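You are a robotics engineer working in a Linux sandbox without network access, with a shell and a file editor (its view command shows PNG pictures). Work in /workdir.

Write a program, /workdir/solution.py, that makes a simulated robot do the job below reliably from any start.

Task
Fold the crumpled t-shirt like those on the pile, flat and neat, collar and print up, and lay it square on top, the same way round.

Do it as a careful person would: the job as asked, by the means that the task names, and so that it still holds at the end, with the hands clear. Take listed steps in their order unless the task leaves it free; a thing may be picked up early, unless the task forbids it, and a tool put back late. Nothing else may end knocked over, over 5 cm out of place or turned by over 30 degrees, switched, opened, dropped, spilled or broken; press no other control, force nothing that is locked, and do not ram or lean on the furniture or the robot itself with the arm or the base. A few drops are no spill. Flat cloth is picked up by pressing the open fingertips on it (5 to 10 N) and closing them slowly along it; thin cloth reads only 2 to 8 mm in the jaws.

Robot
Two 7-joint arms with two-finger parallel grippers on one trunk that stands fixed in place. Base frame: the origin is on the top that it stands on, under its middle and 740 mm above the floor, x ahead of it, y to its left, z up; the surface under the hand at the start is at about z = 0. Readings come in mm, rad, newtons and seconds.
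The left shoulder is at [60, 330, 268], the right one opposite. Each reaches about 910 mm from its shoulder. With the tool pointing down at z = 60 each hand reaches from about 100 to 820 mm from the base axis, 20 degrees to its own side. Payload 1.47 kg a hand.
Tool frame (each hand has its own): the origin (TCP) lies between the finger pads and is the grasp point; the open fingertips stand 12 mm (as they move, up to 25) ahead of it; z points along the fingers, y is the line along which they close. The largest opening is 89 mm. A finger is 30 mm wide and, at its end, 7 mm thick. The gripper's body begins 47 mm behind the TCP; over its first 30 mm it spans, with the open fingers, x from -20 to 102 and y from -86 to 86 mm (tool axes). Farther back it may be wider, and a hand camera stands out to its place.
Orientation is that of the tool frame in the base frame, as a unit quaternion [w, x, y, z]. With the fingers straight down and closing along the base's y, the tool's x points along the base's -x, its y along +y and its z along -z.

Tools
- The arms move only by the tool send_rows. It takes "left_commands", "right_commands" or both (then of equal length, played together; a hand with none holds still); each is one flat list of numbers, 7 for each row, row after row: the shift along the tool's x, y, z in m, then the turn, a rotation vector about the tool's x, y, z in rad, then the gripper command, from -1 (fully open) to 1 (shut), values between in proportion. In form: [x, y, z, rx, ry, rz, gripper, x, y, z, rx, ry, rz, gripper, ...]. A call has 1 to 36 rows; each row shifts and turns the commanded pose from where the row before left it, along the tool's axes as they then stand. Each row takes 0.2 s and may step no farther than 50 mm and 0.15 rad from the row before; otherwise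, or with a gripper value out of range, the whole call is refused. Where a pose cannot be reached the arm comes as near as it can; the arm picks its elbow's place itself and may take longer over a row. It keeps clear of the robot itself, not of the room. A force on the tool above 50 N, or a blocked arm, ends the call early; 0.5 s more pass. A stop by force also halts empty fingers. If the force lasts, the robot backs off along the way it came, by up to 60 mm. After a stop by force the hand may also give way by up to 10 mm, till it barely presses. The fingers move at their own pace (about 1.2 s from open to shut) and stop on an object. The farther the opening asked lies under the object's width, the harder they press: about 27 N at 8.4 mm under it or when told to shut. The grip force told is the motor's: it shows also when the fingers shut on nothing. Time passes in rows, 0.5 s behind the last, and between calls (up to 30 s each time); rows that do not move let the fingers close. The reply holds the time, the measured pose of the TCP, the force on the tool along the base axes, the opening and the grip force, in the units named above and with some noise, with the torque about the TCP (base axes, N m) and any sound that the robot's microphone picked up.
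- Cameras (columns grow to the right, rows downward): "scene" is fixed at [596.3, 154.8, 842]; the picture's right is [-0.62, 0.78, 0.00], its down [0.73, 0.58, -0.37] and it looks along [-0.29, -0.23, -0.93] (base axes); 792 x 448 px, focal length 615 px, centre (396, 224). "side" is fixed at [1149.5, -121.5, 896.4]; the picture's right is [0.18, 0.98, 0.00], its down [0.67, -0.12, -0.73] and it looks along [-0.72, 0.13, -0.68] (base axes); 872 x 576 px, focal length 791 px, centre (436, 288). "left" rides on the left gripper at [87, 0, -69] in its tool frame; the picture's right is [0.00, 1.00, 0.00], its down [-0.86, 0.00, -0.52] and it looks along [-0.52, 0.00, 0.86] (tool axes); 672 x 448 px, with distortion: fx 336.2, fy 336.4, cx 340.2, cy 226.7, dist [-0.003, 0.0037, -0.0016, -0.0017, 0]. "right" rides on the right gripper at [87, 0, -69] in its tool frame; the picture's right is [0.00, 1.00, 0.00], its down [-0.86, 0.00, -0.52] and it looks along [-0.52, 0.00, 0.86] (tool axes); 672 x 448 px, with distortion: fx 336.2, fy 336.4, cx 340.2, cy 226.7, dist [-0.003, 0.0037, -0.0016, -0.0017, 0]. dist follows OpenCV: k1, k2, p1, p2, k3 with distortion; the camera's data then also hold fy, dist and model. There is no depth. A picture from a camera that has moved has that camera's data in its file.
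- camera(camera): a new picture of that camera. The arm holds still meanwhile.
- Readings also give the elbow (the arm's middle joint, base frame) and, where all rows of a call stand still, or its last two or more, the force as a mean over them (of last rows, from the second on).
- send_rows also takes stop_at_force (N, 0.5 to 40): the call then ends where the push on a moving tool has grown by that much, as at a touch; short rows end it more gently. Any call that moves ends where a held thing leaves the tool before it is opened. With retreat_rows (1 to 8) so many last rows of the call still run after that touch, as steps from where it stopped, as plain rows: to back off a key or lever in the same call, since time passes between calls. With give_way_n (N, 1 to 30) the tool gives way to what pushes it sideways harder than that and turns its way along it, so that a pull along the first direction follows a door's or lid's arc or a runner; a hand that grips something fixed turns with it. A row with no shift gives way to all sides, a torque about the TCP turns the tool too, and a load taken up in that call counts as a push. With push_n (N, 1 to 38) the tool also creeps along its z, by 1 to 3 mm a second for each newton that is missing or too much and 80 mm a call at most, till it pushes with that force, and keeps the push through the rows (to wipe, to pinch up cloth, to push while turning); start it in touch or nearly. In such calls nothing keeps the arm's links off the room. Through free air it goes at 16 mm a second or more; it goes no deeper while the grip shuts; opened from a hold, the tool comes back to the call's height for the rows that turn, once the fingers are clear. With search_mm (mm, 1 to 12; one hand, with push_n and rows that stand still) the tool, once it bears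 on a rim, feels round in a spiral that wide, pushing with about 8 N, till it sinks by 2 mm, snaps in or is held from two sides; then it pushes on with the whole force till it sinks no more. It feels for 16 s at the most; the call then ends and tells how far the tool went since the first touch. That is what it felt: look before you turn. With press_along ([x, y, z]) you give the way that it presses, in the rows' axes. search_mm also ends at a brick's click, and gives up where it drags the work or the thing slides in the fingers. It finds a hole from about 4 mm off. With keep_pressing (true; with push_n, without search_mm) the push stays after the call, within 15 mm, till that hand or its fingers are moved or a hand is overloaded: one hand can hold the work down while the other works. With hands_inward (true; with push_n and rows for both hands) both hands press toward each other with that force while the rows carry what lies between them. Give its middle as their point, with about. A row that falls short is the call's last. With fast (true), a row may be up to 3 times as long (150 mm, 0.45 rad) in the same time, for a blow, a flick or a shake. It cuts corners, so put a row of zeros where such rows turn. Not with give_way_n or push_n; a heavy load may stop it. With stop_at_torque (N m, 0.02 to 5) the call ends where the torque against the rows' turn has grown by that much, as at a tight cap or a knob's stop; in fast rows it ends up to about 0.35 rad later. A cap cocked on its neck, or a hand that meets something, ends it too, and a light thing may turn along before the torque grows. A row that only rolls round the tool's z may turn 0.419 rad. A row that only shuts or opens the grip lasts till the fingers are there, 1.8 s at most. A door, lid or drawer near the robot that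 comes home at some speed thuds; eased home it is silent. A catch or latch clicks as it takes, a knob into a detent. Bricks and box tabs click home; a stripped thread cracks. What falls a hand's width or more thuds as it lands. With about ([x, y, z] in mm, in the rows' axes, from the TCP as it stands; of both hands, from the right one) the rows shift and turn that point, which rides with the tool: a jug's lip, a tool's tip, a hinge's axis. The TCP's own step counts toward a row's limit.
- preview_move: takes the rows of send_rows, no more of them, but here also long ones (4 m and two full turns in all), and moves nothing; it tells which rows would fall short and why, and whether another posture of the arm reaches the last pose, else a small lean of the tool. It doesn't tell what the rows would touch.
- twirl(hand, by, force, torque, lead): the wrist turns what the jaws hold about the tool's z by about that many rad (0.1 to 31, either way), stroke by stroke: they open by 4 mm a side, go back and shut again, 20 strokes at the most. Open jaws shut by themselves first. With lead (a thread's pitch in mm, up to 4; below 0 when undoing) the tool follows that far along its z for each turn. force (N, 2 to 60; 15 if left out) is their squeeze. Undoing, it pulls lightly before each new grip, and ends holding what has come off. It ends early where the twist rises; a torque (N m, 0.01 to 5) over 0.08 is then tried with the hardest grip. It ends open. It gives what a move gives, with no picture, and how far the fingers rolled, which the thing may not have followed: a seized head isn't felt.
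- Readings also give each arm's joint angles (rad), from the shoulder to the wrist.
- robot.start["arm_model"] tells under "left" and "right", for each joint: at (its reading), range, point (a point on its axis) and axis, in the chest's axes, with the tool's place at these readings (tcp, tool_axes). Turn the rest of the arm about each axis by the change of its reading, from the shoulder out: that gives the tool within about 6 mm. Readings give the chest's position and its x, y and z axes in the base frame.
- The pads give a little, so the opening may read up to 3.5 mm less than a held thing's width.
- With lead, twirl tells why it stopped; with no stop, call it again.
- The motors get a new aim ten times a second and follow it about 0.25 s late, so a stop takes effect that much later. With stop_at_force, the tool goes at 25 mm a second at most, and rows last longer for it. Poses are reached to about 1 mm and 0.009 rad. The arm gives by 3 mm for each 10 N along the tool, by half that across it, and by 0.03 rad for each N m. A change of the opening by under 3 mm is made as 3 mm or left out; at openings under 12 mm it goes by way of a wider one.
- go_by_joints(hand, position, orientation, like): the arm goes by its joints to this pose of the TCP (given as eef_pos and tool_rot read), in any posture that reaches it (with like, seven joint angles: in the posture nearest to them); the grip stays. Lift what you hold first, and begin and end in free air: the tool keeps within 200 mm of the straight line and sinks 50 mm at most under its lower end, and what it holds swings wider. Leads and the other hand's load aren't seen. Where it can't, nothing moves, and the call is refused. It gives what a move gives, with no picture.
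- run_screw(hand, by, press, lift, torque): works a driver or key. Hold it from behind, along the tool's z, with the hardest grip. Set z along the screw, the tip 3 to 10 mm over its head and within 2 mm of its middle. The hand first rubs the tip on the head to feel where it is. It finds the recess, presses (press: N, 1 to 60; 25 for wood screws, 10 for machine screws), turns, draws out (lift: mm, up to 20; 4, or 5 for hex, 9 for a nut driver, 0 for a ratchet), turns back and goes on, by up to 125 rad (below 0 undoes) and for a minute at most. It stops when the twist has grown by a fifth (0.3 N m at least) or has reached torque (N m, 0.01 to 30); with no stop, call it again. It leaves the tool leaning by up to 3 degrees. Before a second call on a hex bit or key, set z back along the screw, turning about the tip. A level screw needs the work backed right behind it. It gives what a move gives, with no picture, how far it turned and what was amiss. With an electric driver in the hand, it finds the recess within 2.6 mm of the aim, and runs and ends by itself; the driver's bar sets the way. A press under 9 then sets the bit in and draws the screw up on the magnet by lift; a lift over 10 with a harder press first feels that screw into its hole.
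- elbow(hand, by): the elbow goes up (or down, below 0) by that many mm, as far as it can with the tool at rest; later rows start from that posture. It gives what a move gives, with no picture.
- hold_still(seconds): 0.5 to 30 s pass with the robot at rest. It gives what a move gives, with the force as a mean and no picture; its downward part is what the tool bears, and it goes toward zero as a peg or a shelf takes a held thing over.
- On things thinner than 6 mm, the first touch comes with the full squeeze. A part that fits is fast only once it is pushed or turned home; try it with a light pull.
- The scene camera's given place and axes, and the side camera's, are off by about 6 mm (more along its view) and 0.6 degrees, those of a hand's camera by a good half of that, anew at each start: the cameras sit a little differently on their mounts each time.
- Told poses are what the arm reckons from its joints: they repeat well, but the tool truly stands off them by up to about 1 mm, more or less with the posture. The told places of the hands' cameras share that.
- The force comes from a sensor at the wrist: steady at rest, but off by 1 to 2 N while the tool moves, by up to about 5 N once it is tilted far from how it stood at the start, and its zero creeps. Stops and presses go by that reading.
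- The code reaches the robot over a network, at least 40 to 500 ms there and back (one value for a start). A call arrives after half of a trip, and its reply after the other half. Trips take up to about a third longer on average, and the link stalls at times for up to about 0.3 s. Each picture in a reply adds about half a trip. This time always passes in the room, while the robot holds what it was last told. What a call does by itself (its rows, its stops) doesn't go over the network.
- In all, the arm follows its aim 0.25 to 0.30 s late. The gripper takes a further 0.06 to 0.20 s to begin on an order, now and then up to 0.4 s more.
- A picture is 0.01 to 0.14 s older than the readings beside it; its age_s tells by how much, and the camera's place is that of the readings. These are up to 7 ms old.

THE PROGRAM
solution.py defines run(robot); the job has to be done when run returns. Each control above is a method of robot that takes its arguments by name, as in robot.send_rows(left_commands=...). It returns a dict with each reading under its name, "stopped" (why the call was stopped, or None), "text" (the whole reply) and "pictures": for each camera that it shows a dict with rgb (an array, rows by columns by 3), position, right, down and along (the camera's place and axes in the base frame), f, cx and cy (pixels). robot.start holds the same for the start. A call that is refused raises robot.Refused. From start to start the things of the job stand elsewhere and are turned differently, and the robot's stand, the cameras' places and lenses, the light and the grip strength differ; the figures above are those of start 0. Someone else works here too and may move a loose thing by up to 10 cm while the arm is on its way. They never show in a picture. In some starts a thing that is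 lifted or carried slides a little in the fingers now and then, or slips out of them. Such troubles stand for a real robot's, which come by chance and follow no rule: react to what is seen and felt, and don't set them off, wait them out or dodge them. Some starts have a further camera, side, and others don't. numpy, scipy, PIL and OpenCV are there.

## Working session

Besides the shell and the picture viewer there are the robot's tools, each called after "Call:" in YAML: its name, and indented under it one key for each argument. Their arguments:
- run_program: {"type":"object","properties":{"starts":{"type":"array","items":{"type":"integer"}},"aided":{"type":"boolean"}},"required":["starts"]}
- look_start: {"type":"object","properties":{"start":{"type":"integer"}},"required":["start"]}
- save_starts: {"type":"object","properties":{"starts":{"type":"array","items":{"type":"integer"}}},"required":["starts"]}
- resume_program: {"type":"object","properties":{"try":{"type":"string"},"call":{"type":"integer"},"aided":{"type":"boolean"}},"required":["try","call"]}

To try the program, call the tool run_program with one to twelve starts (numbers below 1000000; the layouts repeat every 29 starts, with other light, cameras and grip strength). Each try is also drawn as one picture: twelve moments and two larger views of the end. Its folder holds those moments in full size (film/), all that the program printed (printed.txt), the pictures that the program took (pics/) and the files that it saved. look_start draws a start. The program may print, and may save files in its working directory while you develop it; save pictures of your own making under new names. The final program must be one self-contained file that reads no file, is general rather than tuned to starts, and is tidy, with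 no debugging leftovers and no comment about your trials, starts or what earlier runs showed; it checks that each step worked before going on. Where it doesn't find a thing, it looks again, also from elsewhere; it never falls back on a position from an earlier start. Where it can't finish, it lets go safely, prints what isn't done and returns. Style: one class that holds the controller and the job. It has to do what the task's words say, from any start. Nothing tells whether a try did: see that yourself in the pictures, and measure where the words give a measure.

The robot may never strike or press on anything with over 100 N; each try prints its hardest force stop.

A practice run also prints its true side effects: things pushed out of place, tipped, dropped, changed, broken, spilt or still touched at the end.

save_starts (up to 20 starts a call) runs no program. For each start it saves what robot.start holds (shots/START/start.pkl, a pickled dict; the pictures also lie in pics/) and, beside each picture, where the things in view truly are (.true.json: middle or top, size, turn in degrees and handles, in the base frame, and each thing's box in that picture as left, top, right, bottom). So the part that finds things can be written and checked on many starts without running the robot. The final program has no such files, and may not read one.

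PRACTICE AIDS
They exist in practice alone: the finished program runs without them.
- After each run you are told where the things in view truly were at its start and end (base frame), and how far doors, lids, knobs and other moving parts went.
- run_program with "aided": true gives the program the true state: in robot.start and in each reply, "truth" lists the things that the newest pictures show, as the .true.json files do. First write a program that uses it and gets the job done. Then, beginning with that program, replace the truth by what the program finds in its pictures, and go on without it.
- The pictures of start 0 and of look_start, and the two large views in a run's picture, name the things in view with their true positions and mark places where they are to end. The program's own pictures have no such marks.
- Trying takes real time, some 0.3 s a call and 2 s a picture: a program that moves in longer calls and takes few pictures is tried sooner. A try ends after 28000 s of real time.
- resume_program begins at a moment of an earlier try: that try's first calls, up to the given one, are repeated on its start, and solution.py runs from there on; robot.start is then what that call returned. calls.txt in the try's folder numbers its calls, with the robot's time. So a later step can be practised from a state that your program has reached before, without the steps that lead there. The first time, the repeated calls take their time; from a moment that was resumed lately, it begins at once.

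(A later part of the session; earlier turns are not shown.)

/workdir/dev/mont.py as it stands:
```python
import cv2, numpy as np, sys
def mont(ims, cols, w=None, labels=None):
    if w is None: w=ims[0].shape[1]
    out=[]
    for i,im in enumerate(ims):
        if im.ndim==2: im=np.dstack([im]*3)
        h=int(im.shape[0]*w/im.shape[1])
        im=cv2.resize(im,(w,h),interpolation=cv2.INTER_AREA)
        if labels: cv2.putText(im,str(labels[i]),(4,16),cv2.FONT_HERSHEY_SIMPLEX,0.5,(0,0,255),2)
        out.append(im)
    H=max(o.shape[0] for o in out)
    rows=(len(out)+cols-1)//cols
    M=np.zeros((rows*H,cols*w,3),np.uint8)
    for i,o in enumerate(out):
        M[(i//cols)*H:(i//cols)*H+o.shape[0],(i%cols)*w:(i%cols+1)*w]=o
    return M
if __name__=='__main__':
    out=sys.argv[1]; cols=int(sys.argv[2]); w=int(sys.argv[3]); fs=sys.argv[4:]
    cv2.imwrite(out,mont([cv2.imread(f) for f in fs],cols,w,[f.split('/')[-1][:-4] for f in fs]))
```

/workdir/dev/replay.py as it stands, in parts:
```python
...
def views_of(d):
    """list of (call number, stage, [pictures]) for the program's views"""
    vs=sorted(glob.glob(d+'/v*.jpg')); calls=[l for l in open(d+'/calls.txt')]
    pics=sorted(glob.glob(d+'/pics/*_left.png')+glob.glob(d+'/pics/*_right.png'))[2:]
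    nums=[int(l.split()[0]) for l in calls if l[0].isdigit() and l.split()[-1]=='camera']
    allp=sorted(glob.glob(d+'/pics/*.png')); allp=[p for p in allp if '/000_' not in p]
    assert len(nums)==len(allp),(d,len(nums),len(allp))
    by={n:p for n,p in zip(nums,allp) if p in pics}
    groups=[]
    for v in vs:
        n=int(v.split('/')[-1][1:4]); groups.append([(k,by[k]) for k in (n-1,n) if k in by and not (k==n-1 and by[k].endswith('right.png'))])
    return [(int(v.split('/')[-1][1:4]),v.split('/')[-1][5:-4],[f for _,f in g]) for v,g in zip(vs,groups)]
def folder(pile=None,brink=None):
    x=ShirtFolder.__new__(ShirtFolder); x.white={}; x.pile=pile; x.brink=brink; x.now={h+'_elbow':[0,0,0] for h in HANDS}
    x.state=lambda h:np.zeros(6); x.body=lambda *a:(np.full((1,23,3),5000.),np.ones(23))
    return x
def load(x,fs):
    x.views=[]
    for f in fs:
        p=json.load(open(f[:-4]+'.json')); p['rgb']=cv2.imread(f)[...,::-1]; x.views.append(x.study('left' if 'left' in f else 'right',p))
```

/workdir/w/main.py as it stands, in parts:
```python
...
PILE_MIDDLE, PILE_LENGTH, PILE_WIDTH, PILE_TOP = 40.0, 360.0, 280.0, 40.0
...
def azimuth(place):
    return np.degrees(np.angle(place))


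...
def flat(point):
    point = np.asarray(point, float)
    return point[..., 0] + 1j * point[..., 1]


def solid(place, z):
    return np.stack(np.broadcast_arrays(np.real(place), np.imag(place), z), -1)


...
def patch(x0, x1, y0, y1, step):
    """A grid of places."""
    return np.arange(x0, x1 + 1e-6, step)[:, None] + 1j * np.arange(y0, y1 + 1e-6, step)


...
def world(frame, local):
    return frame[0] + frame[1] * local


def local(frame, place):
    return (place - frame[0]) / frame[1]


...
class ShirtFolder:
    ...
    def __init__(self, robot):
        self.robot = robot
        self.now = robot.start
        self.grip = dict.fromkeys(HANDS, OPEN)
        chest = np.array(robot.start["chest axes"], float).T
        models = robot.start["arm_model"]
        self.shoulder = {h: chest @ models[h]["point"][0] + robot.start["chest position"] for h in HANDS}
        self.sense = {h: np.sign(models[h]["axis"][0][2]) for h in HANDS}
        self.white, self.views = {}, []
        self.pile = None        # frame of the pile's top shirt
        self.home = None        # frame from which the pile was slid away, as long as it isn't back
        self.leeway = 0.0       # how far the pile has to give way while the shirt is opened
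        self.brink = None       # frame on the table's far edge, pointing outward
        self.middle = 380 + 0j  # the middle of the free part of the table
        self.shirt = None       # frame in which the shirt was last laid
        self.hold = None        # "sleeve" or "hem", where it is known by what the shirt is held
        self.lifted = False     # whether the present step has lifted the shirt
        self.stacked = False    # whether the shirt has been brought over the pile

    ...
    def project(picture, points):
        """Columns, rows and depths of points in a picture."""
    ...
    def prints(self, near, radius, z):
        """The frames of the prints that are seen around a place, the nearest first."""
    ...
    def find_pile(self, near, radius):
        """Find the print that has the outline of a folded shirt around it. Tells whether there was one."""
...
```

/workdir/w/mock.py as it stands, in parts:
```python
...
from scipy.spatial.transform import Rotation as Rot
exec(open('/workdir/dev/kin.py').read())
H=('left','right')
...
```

View /tmp/a.png

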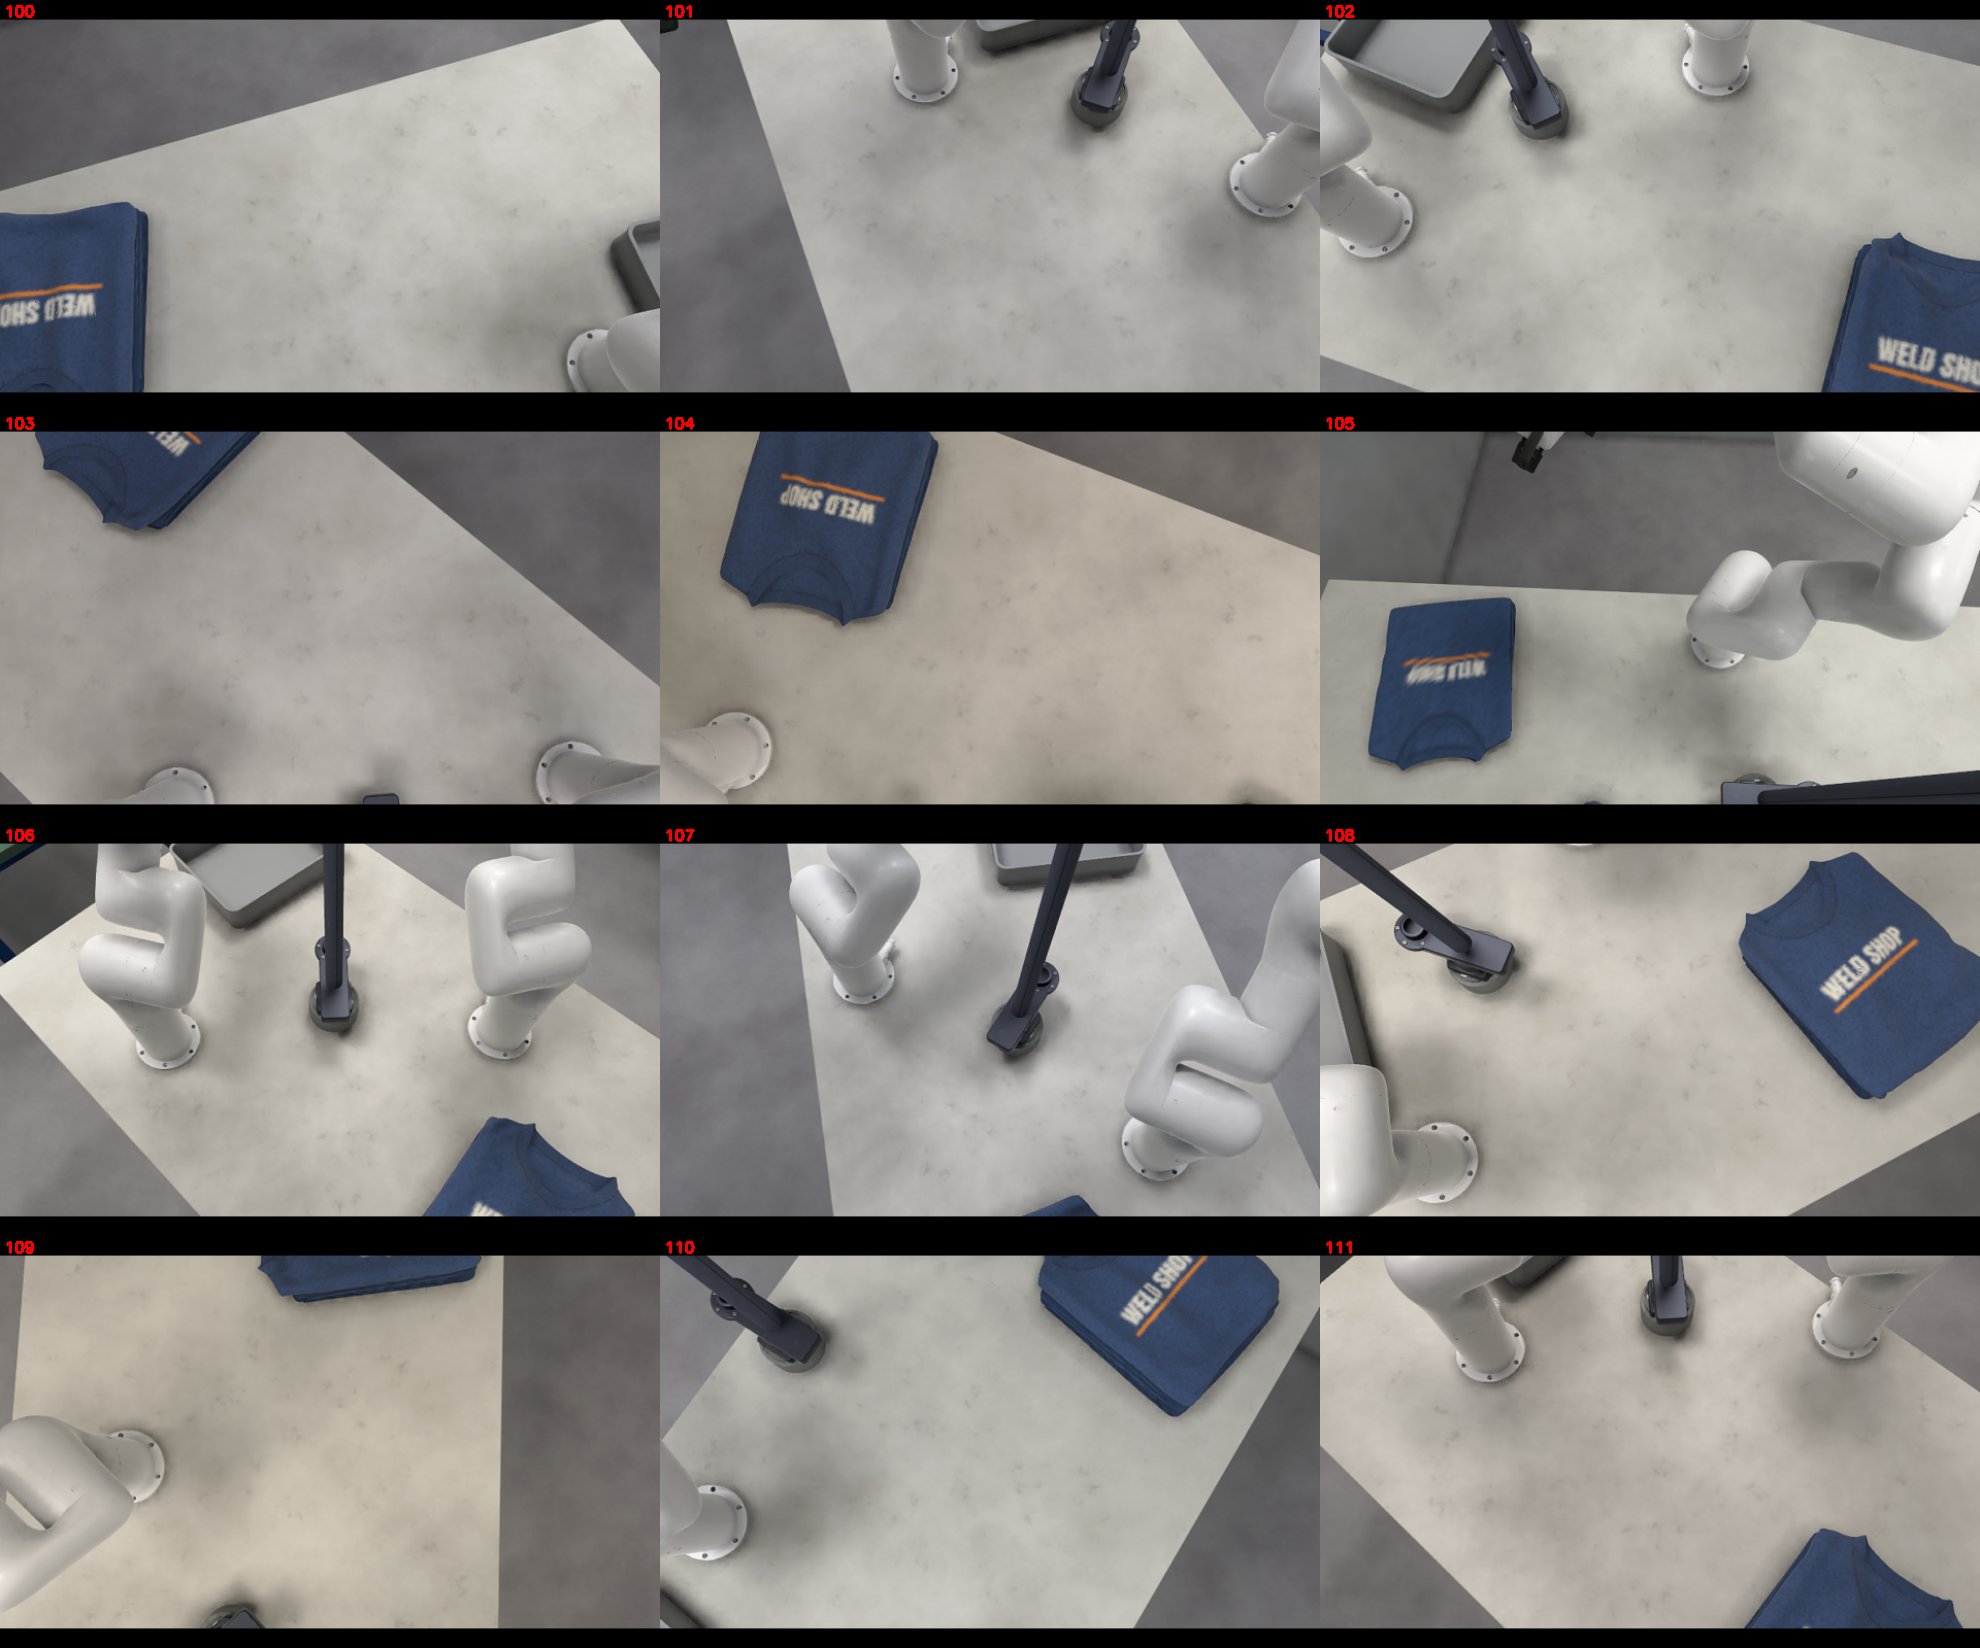

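```bash
cd /workdir; cat > /tmp/fin.py <<'EOF'
import sys; sys.path.insert(0,'/workdir/dev')
from replay import *
from mont import mont
b=sys.argv[1]; ims=[];labs=[]
for s in sys.argv[2:]:
    d=f'runs/{b}_start{s}'
    pics=sorted(glob.glob(d+'/pics/*_left.png')+glob.glob(d+'/pics/*_right.png'))[2:]
    calls=[l.split() for l in open(d+'/calls.txt') if l[0].isdigit()]
    cams=[(int(c[0]),float(c[1])) for c in calls if c[-1]=='camera']
    assert len(cams)==len(pics)
    # the last two-hand look is the tuck's; the picture after it is the inspection
    k=max(i for i,p in enumerate(pics) if p.endswith('right.png') and i and cams[i][0]==cams[i-1][0]+1)
    if k+1>=len(pics): print(s,'no inspection'); continue
    x=folder(); load(x,pics[:2]); near=None
    # pile before stacking
    load(x,pics[k-1:k+1]); ok=x.find_pile(550+250j,500)
    if not ok:
        load(x,[pics[k-2]]); ok=x.find_pile(550+250j,500)
    pile=x.pile
    load(x,[pics[k+1]]); v=x.views[0]
    Z=66
    top=x.prints(pile[0],130,Z)[0]
    G=PILE_MIDDLE+patch(-230,230,-200,200,1.0)[::-1,::-1]
    u,w,_=x.project(v,solid(world(pile,G),Z))
    im=cv2.remap(np.ascontiguousarray(v['rgb'][...,::-1]),u.astype(np.float32),w.astype(np.float32),cv2.INTER_CUBIC)
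    im=np.clip(255*(im/255.)**0.8*1.1,0,255).astype(np.uint8)
    px=lambda p:(int(round(200-p.imag)),int(round(230-(p.real-PILE_MIDDLE))))
    im=cv2.resize(im,None,fx=1.25,fy=1.25); P=lambda p:tuple(int(1.25*c) for c in px(p))
    for m,c in((0,(0,255,0)),(25,(0,0,255))):
        cv2.rectangle(im,P(41+186+m+(143+m)*1j),P(41-186-m-(143+m)*1j),c,1)
    cv2.drawMarker(im,P(local(pile,flat(v['position']))),(0,255,255))
    ims.append(im); labs.append(s)
    print(s,pics[k+1],np.round(local(pile,top[0])),round(azimuth(top[1]/pile[1]),1),'cam',np.round(local(pile,flat(v['position']))),round(v['position'][2]))
cv2.imwrite('/tmp/a.png',mont(ims,4,500,labs))
EOF
python3 /tmp/fin.py 025 100 101 102 103 104 106 107 108 109 110 111
```

```text
100 runs/025_start100/pics/133_left.png (4-5j) -0.3 cam (-42-30j) 559
101 runs/025_start101/pics/139_left.png (10+3j) -0.3 cam (-49-7j) 559
102 runs/025_start102/pics/142_left.png (6+6j) 4.3 cam (-49-3j) 560
103 runs/025_start103/pics/140_left.png (17+14j) -0.6 cam (-49-10j) 560
104 runs/025_start104/pics/131_left.png (8-2j) 1.5 cam (-43-61j) 559
106 runs/025_start106/pics/283_left.png (8-1j) -0.2 cam (-54-3j) 559
107 runs/025_start107/pics/157_left.png (1+5j) 0.7 cam (-51-5j) 558
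108 runs/025_start108/pics/135_left.png (8-3j) 0.0 cam (-44-29j) 558
109 runs/025_start109/pics/146_left.png (12+2j) 2.3 cam (-45-21j) 556
110 runs/025_start110/pics/131_left.png (11+5j) 1.7 cam (-43-38j) 559
111 runs/025_start111/pics/135_left.png (1-7j) -1.1 cam (-45-14j) 559
```

View /tmp/a.png

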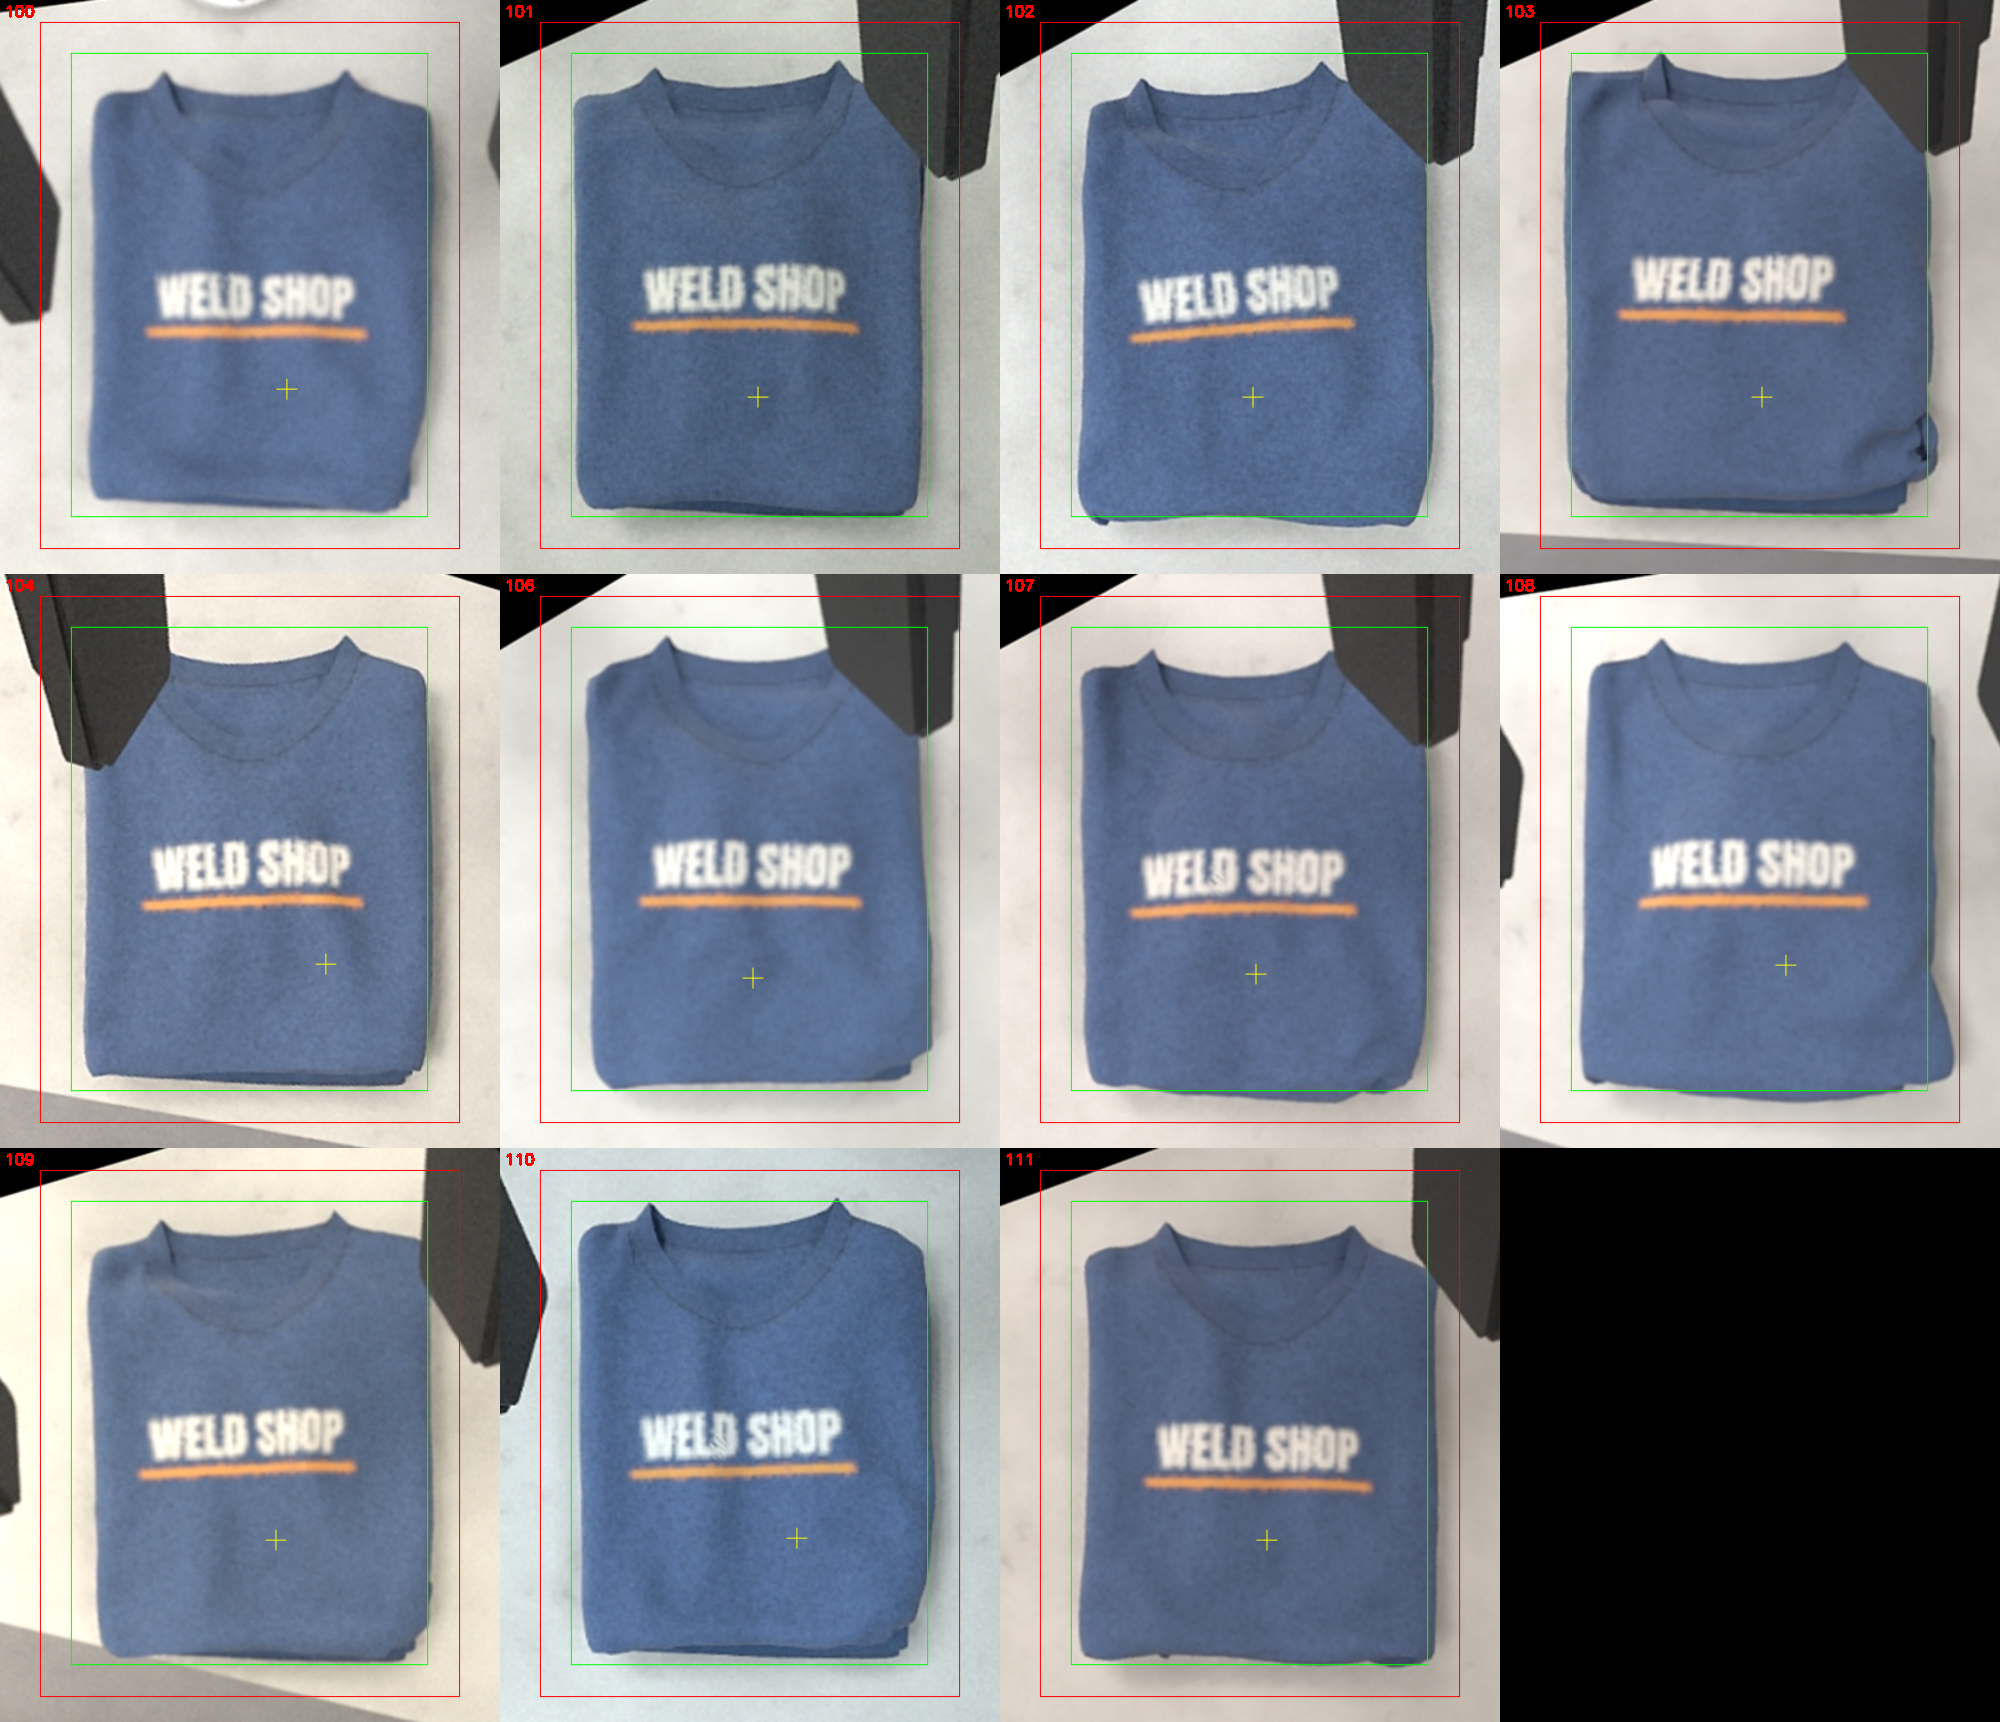

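```bash
cd /workdir; cat > /tmp/seq.py <<'EOF'
import sys; sys.path.insert(0,'/workdir/dev')
from replay import *
from mont import mont
# seq.py run cols width from to : top-down mosaics of the program's looks
d='runs/'+sys.argv[1]; cols,W,a,b=map(int,sys.argv[2:6])
pics=sorted(glob.glob(d+'/pics/*_left.png')+glob.glob(d+'/pics/*_right.png'))[2:]
cams=[(int(l.split()[0]),float(l.split()[1])) for l in open(d+'/calls.txt') if l[0].isdigit() and l.split()[-1]=='camera']
groups=[]
for (n,t),p in zip(cams,pics):
    if groups and groups[-1][0]==n-1: groups[-1][2].append(p)
    else: groups.append([n,t,[p]])
x=folder(); load(x,pics[:2]); ims=[];labs=[]
G=patch(-100,900,-620,620,2.0)[::-1,::-1]
for n,t,fs in groups:
    if not a<=t<=b: continue
    load(x,fs); acc=np.zeros(G.shape+(3,)); wt=np.zeros(G.shape)
    for v in x.views:
        u,w,_=x.project(v,solid(G,4)); u,w=u.astype(np.float32),w.astype(np.float32)
        c=cv2.remap(v['clear'],u,w,cv2.INTER_LINEAR)+0.02*cv2.remap(np.ones_like(v['clear']),u,w,cv2.INTER_LINEAR)
        acc+=c[...,None]*cv2.remap(np.ascontiguousarray(v['rgb'][...,::-1]),u,w,cv2.INTER_LINEAR); wt+=c
    im=(acc/np.maximum(wt,1e-3)[...,None]).astype(np.uint8)
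    ims.append(im); labs.append(f"{n} t={t:.0f} "+'+'.join(f.split('_')[-1][0] for f in fs))
cv2.imwrite(sys.argv[6] if len(sys.argv)>6 else '/tmp/a.png',mont(ims,cols,W,labs))
EOF
python3 /tmp/seq.py 025_start105 6 330 0 700 /tmp/a.png; python3 /tmp/seq.py 025_start106 6 330 0 700 /tmp/b.png
```

```text
(no output)
```

View /tmp/a.png

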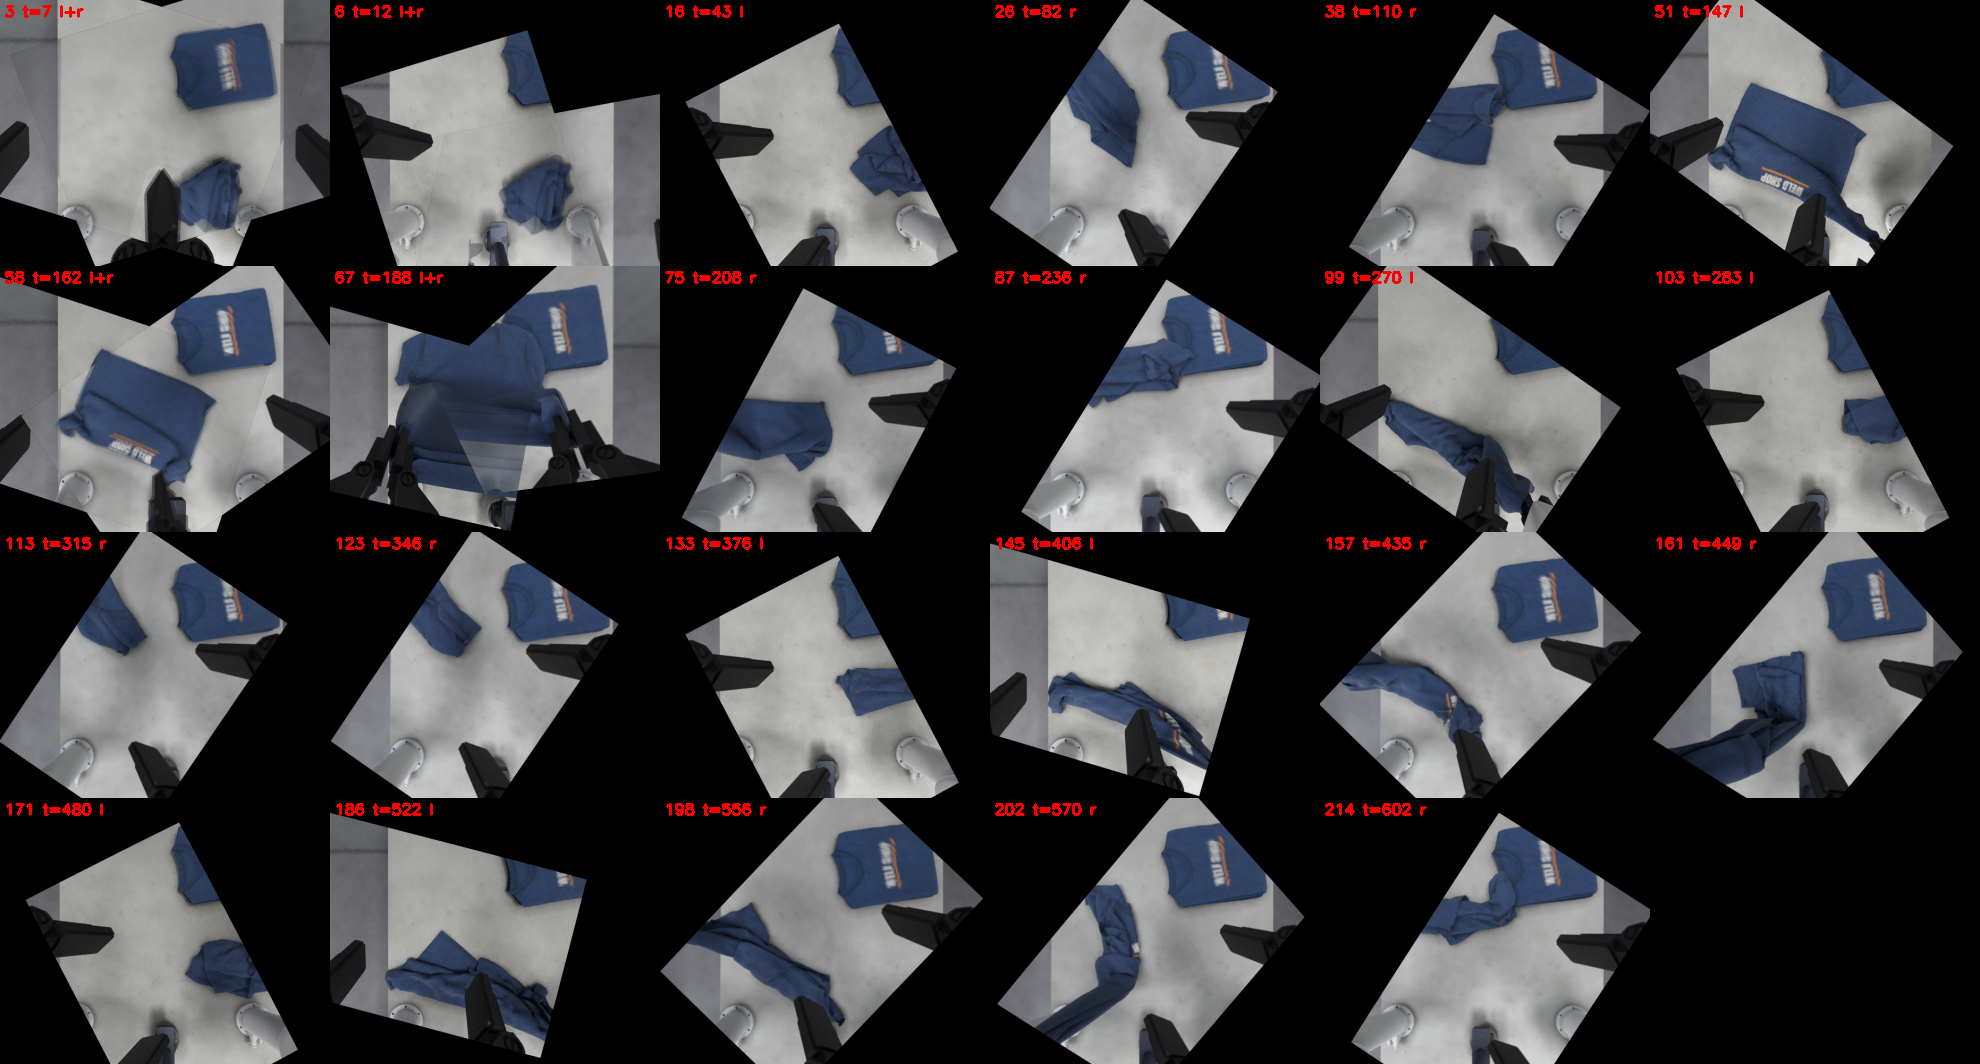

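View /tmp/b.png

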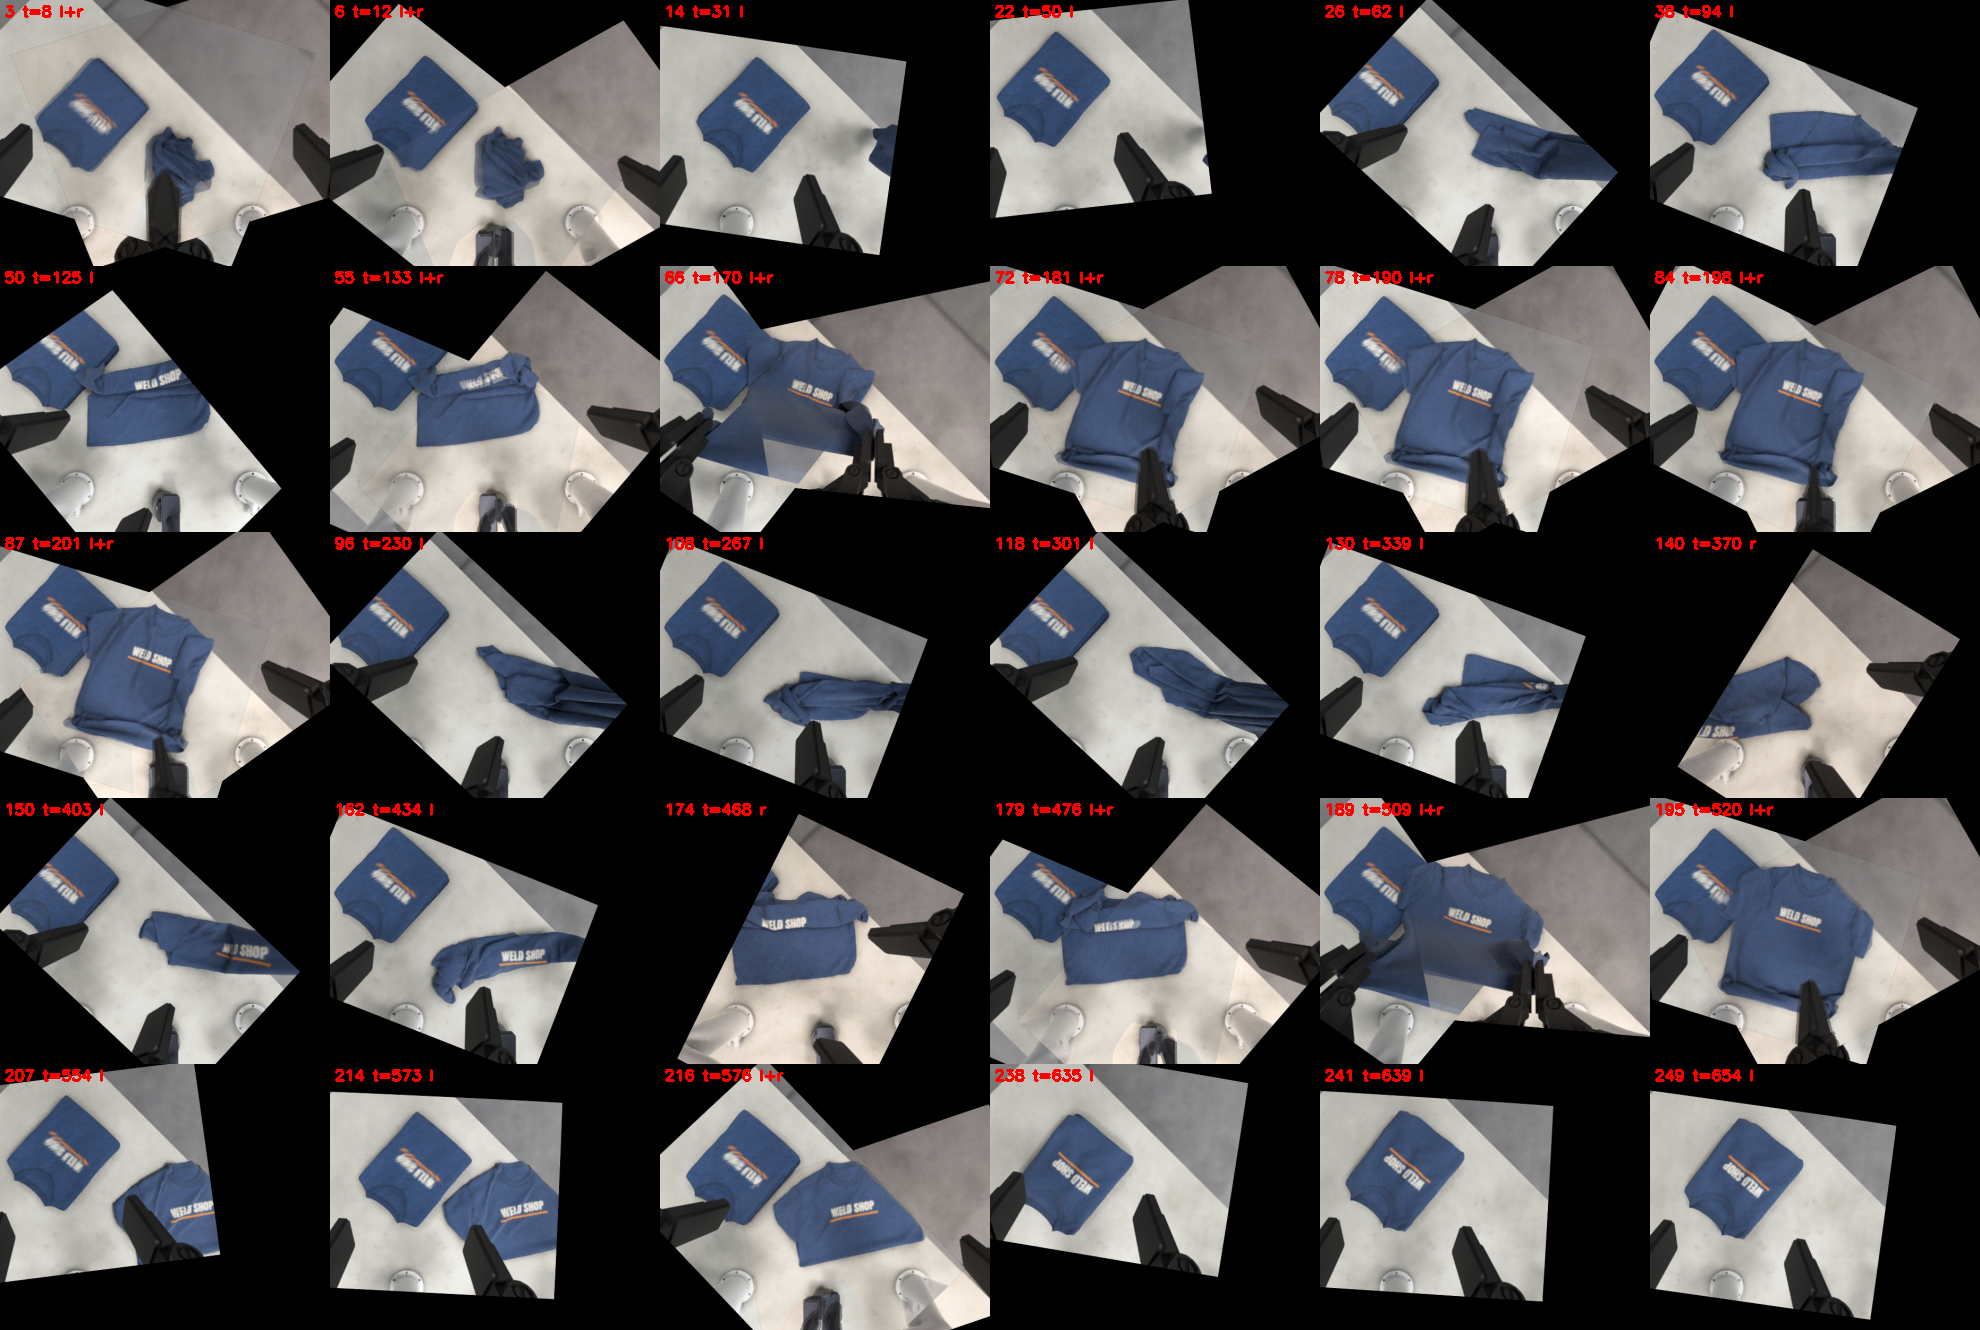

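```bash
cd /workdir; cat > /tmp/hem.py <<'EOF'
import sys; sys.path.insert(0,'/workdir/dev')
from replay import *
from mont import mont
def groups_of(d):
    pics=sorted(glob.glob(d+'/pics/*_left.png')+glob.glob(d+'/pics/*_right.png'))[2:]
    cams=[(int(l.split()[0]),float(l.split()[1])) for l in open(d+'/calls.txt') if l[0].isdigit() and l.split()[-1]=='camera']
    groups=[]
    for (n,t),p in zip(cams,pics):
        if groups and groups[-1][0]==n-1: groups[-1][2].append(p)
        else: groups.append([n,t,[p]])
    return pics,groups
def mosaic(x,G,z=4):
    acc=np.zeros(G.shape+(3,)); wt=np.zeros(G.shape)
    for v in x.views:
        u,w,_=x.project(v,solid(G,z)); u,w=u.astype(np.float32),w.astype(np.float32)
        c=cv2.remap(v['clear'],u,w,cv2.INTER_LINEAR)+0.02*cv2.remap(np.ones_like(v['clear']),u,w,cv2.INTER_LINEAR)
        acc+=c[...,None]*cv2.remap(np.ascontiguousarray(v['rgb'][...,::-1]),u,w,cv2.INTER_LINEAR); wt+=c
    return (255*(acc/np.maximum(wt,1e-3)[...,None]/255)**0.75).astype(np.uint8)
if __name__=='__main__':
  A=[];B=[];C=[];la=[];lb=[]
  for s in range(100,112):
    d=f'runs/025_start{s}'; pics,g=groups_of(d); x=folder(); load(x,pics[:2])
    two=[i for i,q in enumerate(g) if len(q[2])==2]
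    for i in [two[2]]+([two[-4]] if s==106 else []):
        load(x,g[i][2]); A.append(mosaic(x,patch(50,700,-380,480,1.5)[::-1,::-1])); la.append(f'{s}:{g[i][0]}')
    if s!=105:
        load(x,g[two[-1]][2]); x.find_pile(550+250j,500); fr=[f for f in x.prints(300+0j,450,10) if x.pile is None or abs(f[0]-x.pile[0])>150][0]
        B.append(mosaic(x,world(fr,patch(-220,280,-400,400,1.5)[::-1,::-1]),10)); lb.append(str(s))
  cv2.imwrite('/tmp/a.png',mont(A,4,495,la)); cv2.imwrite('/tmp/b.png',mont(B,3,660,lb))
EOF
python3 /tmp/hem.py
```

```text
(no output)
```

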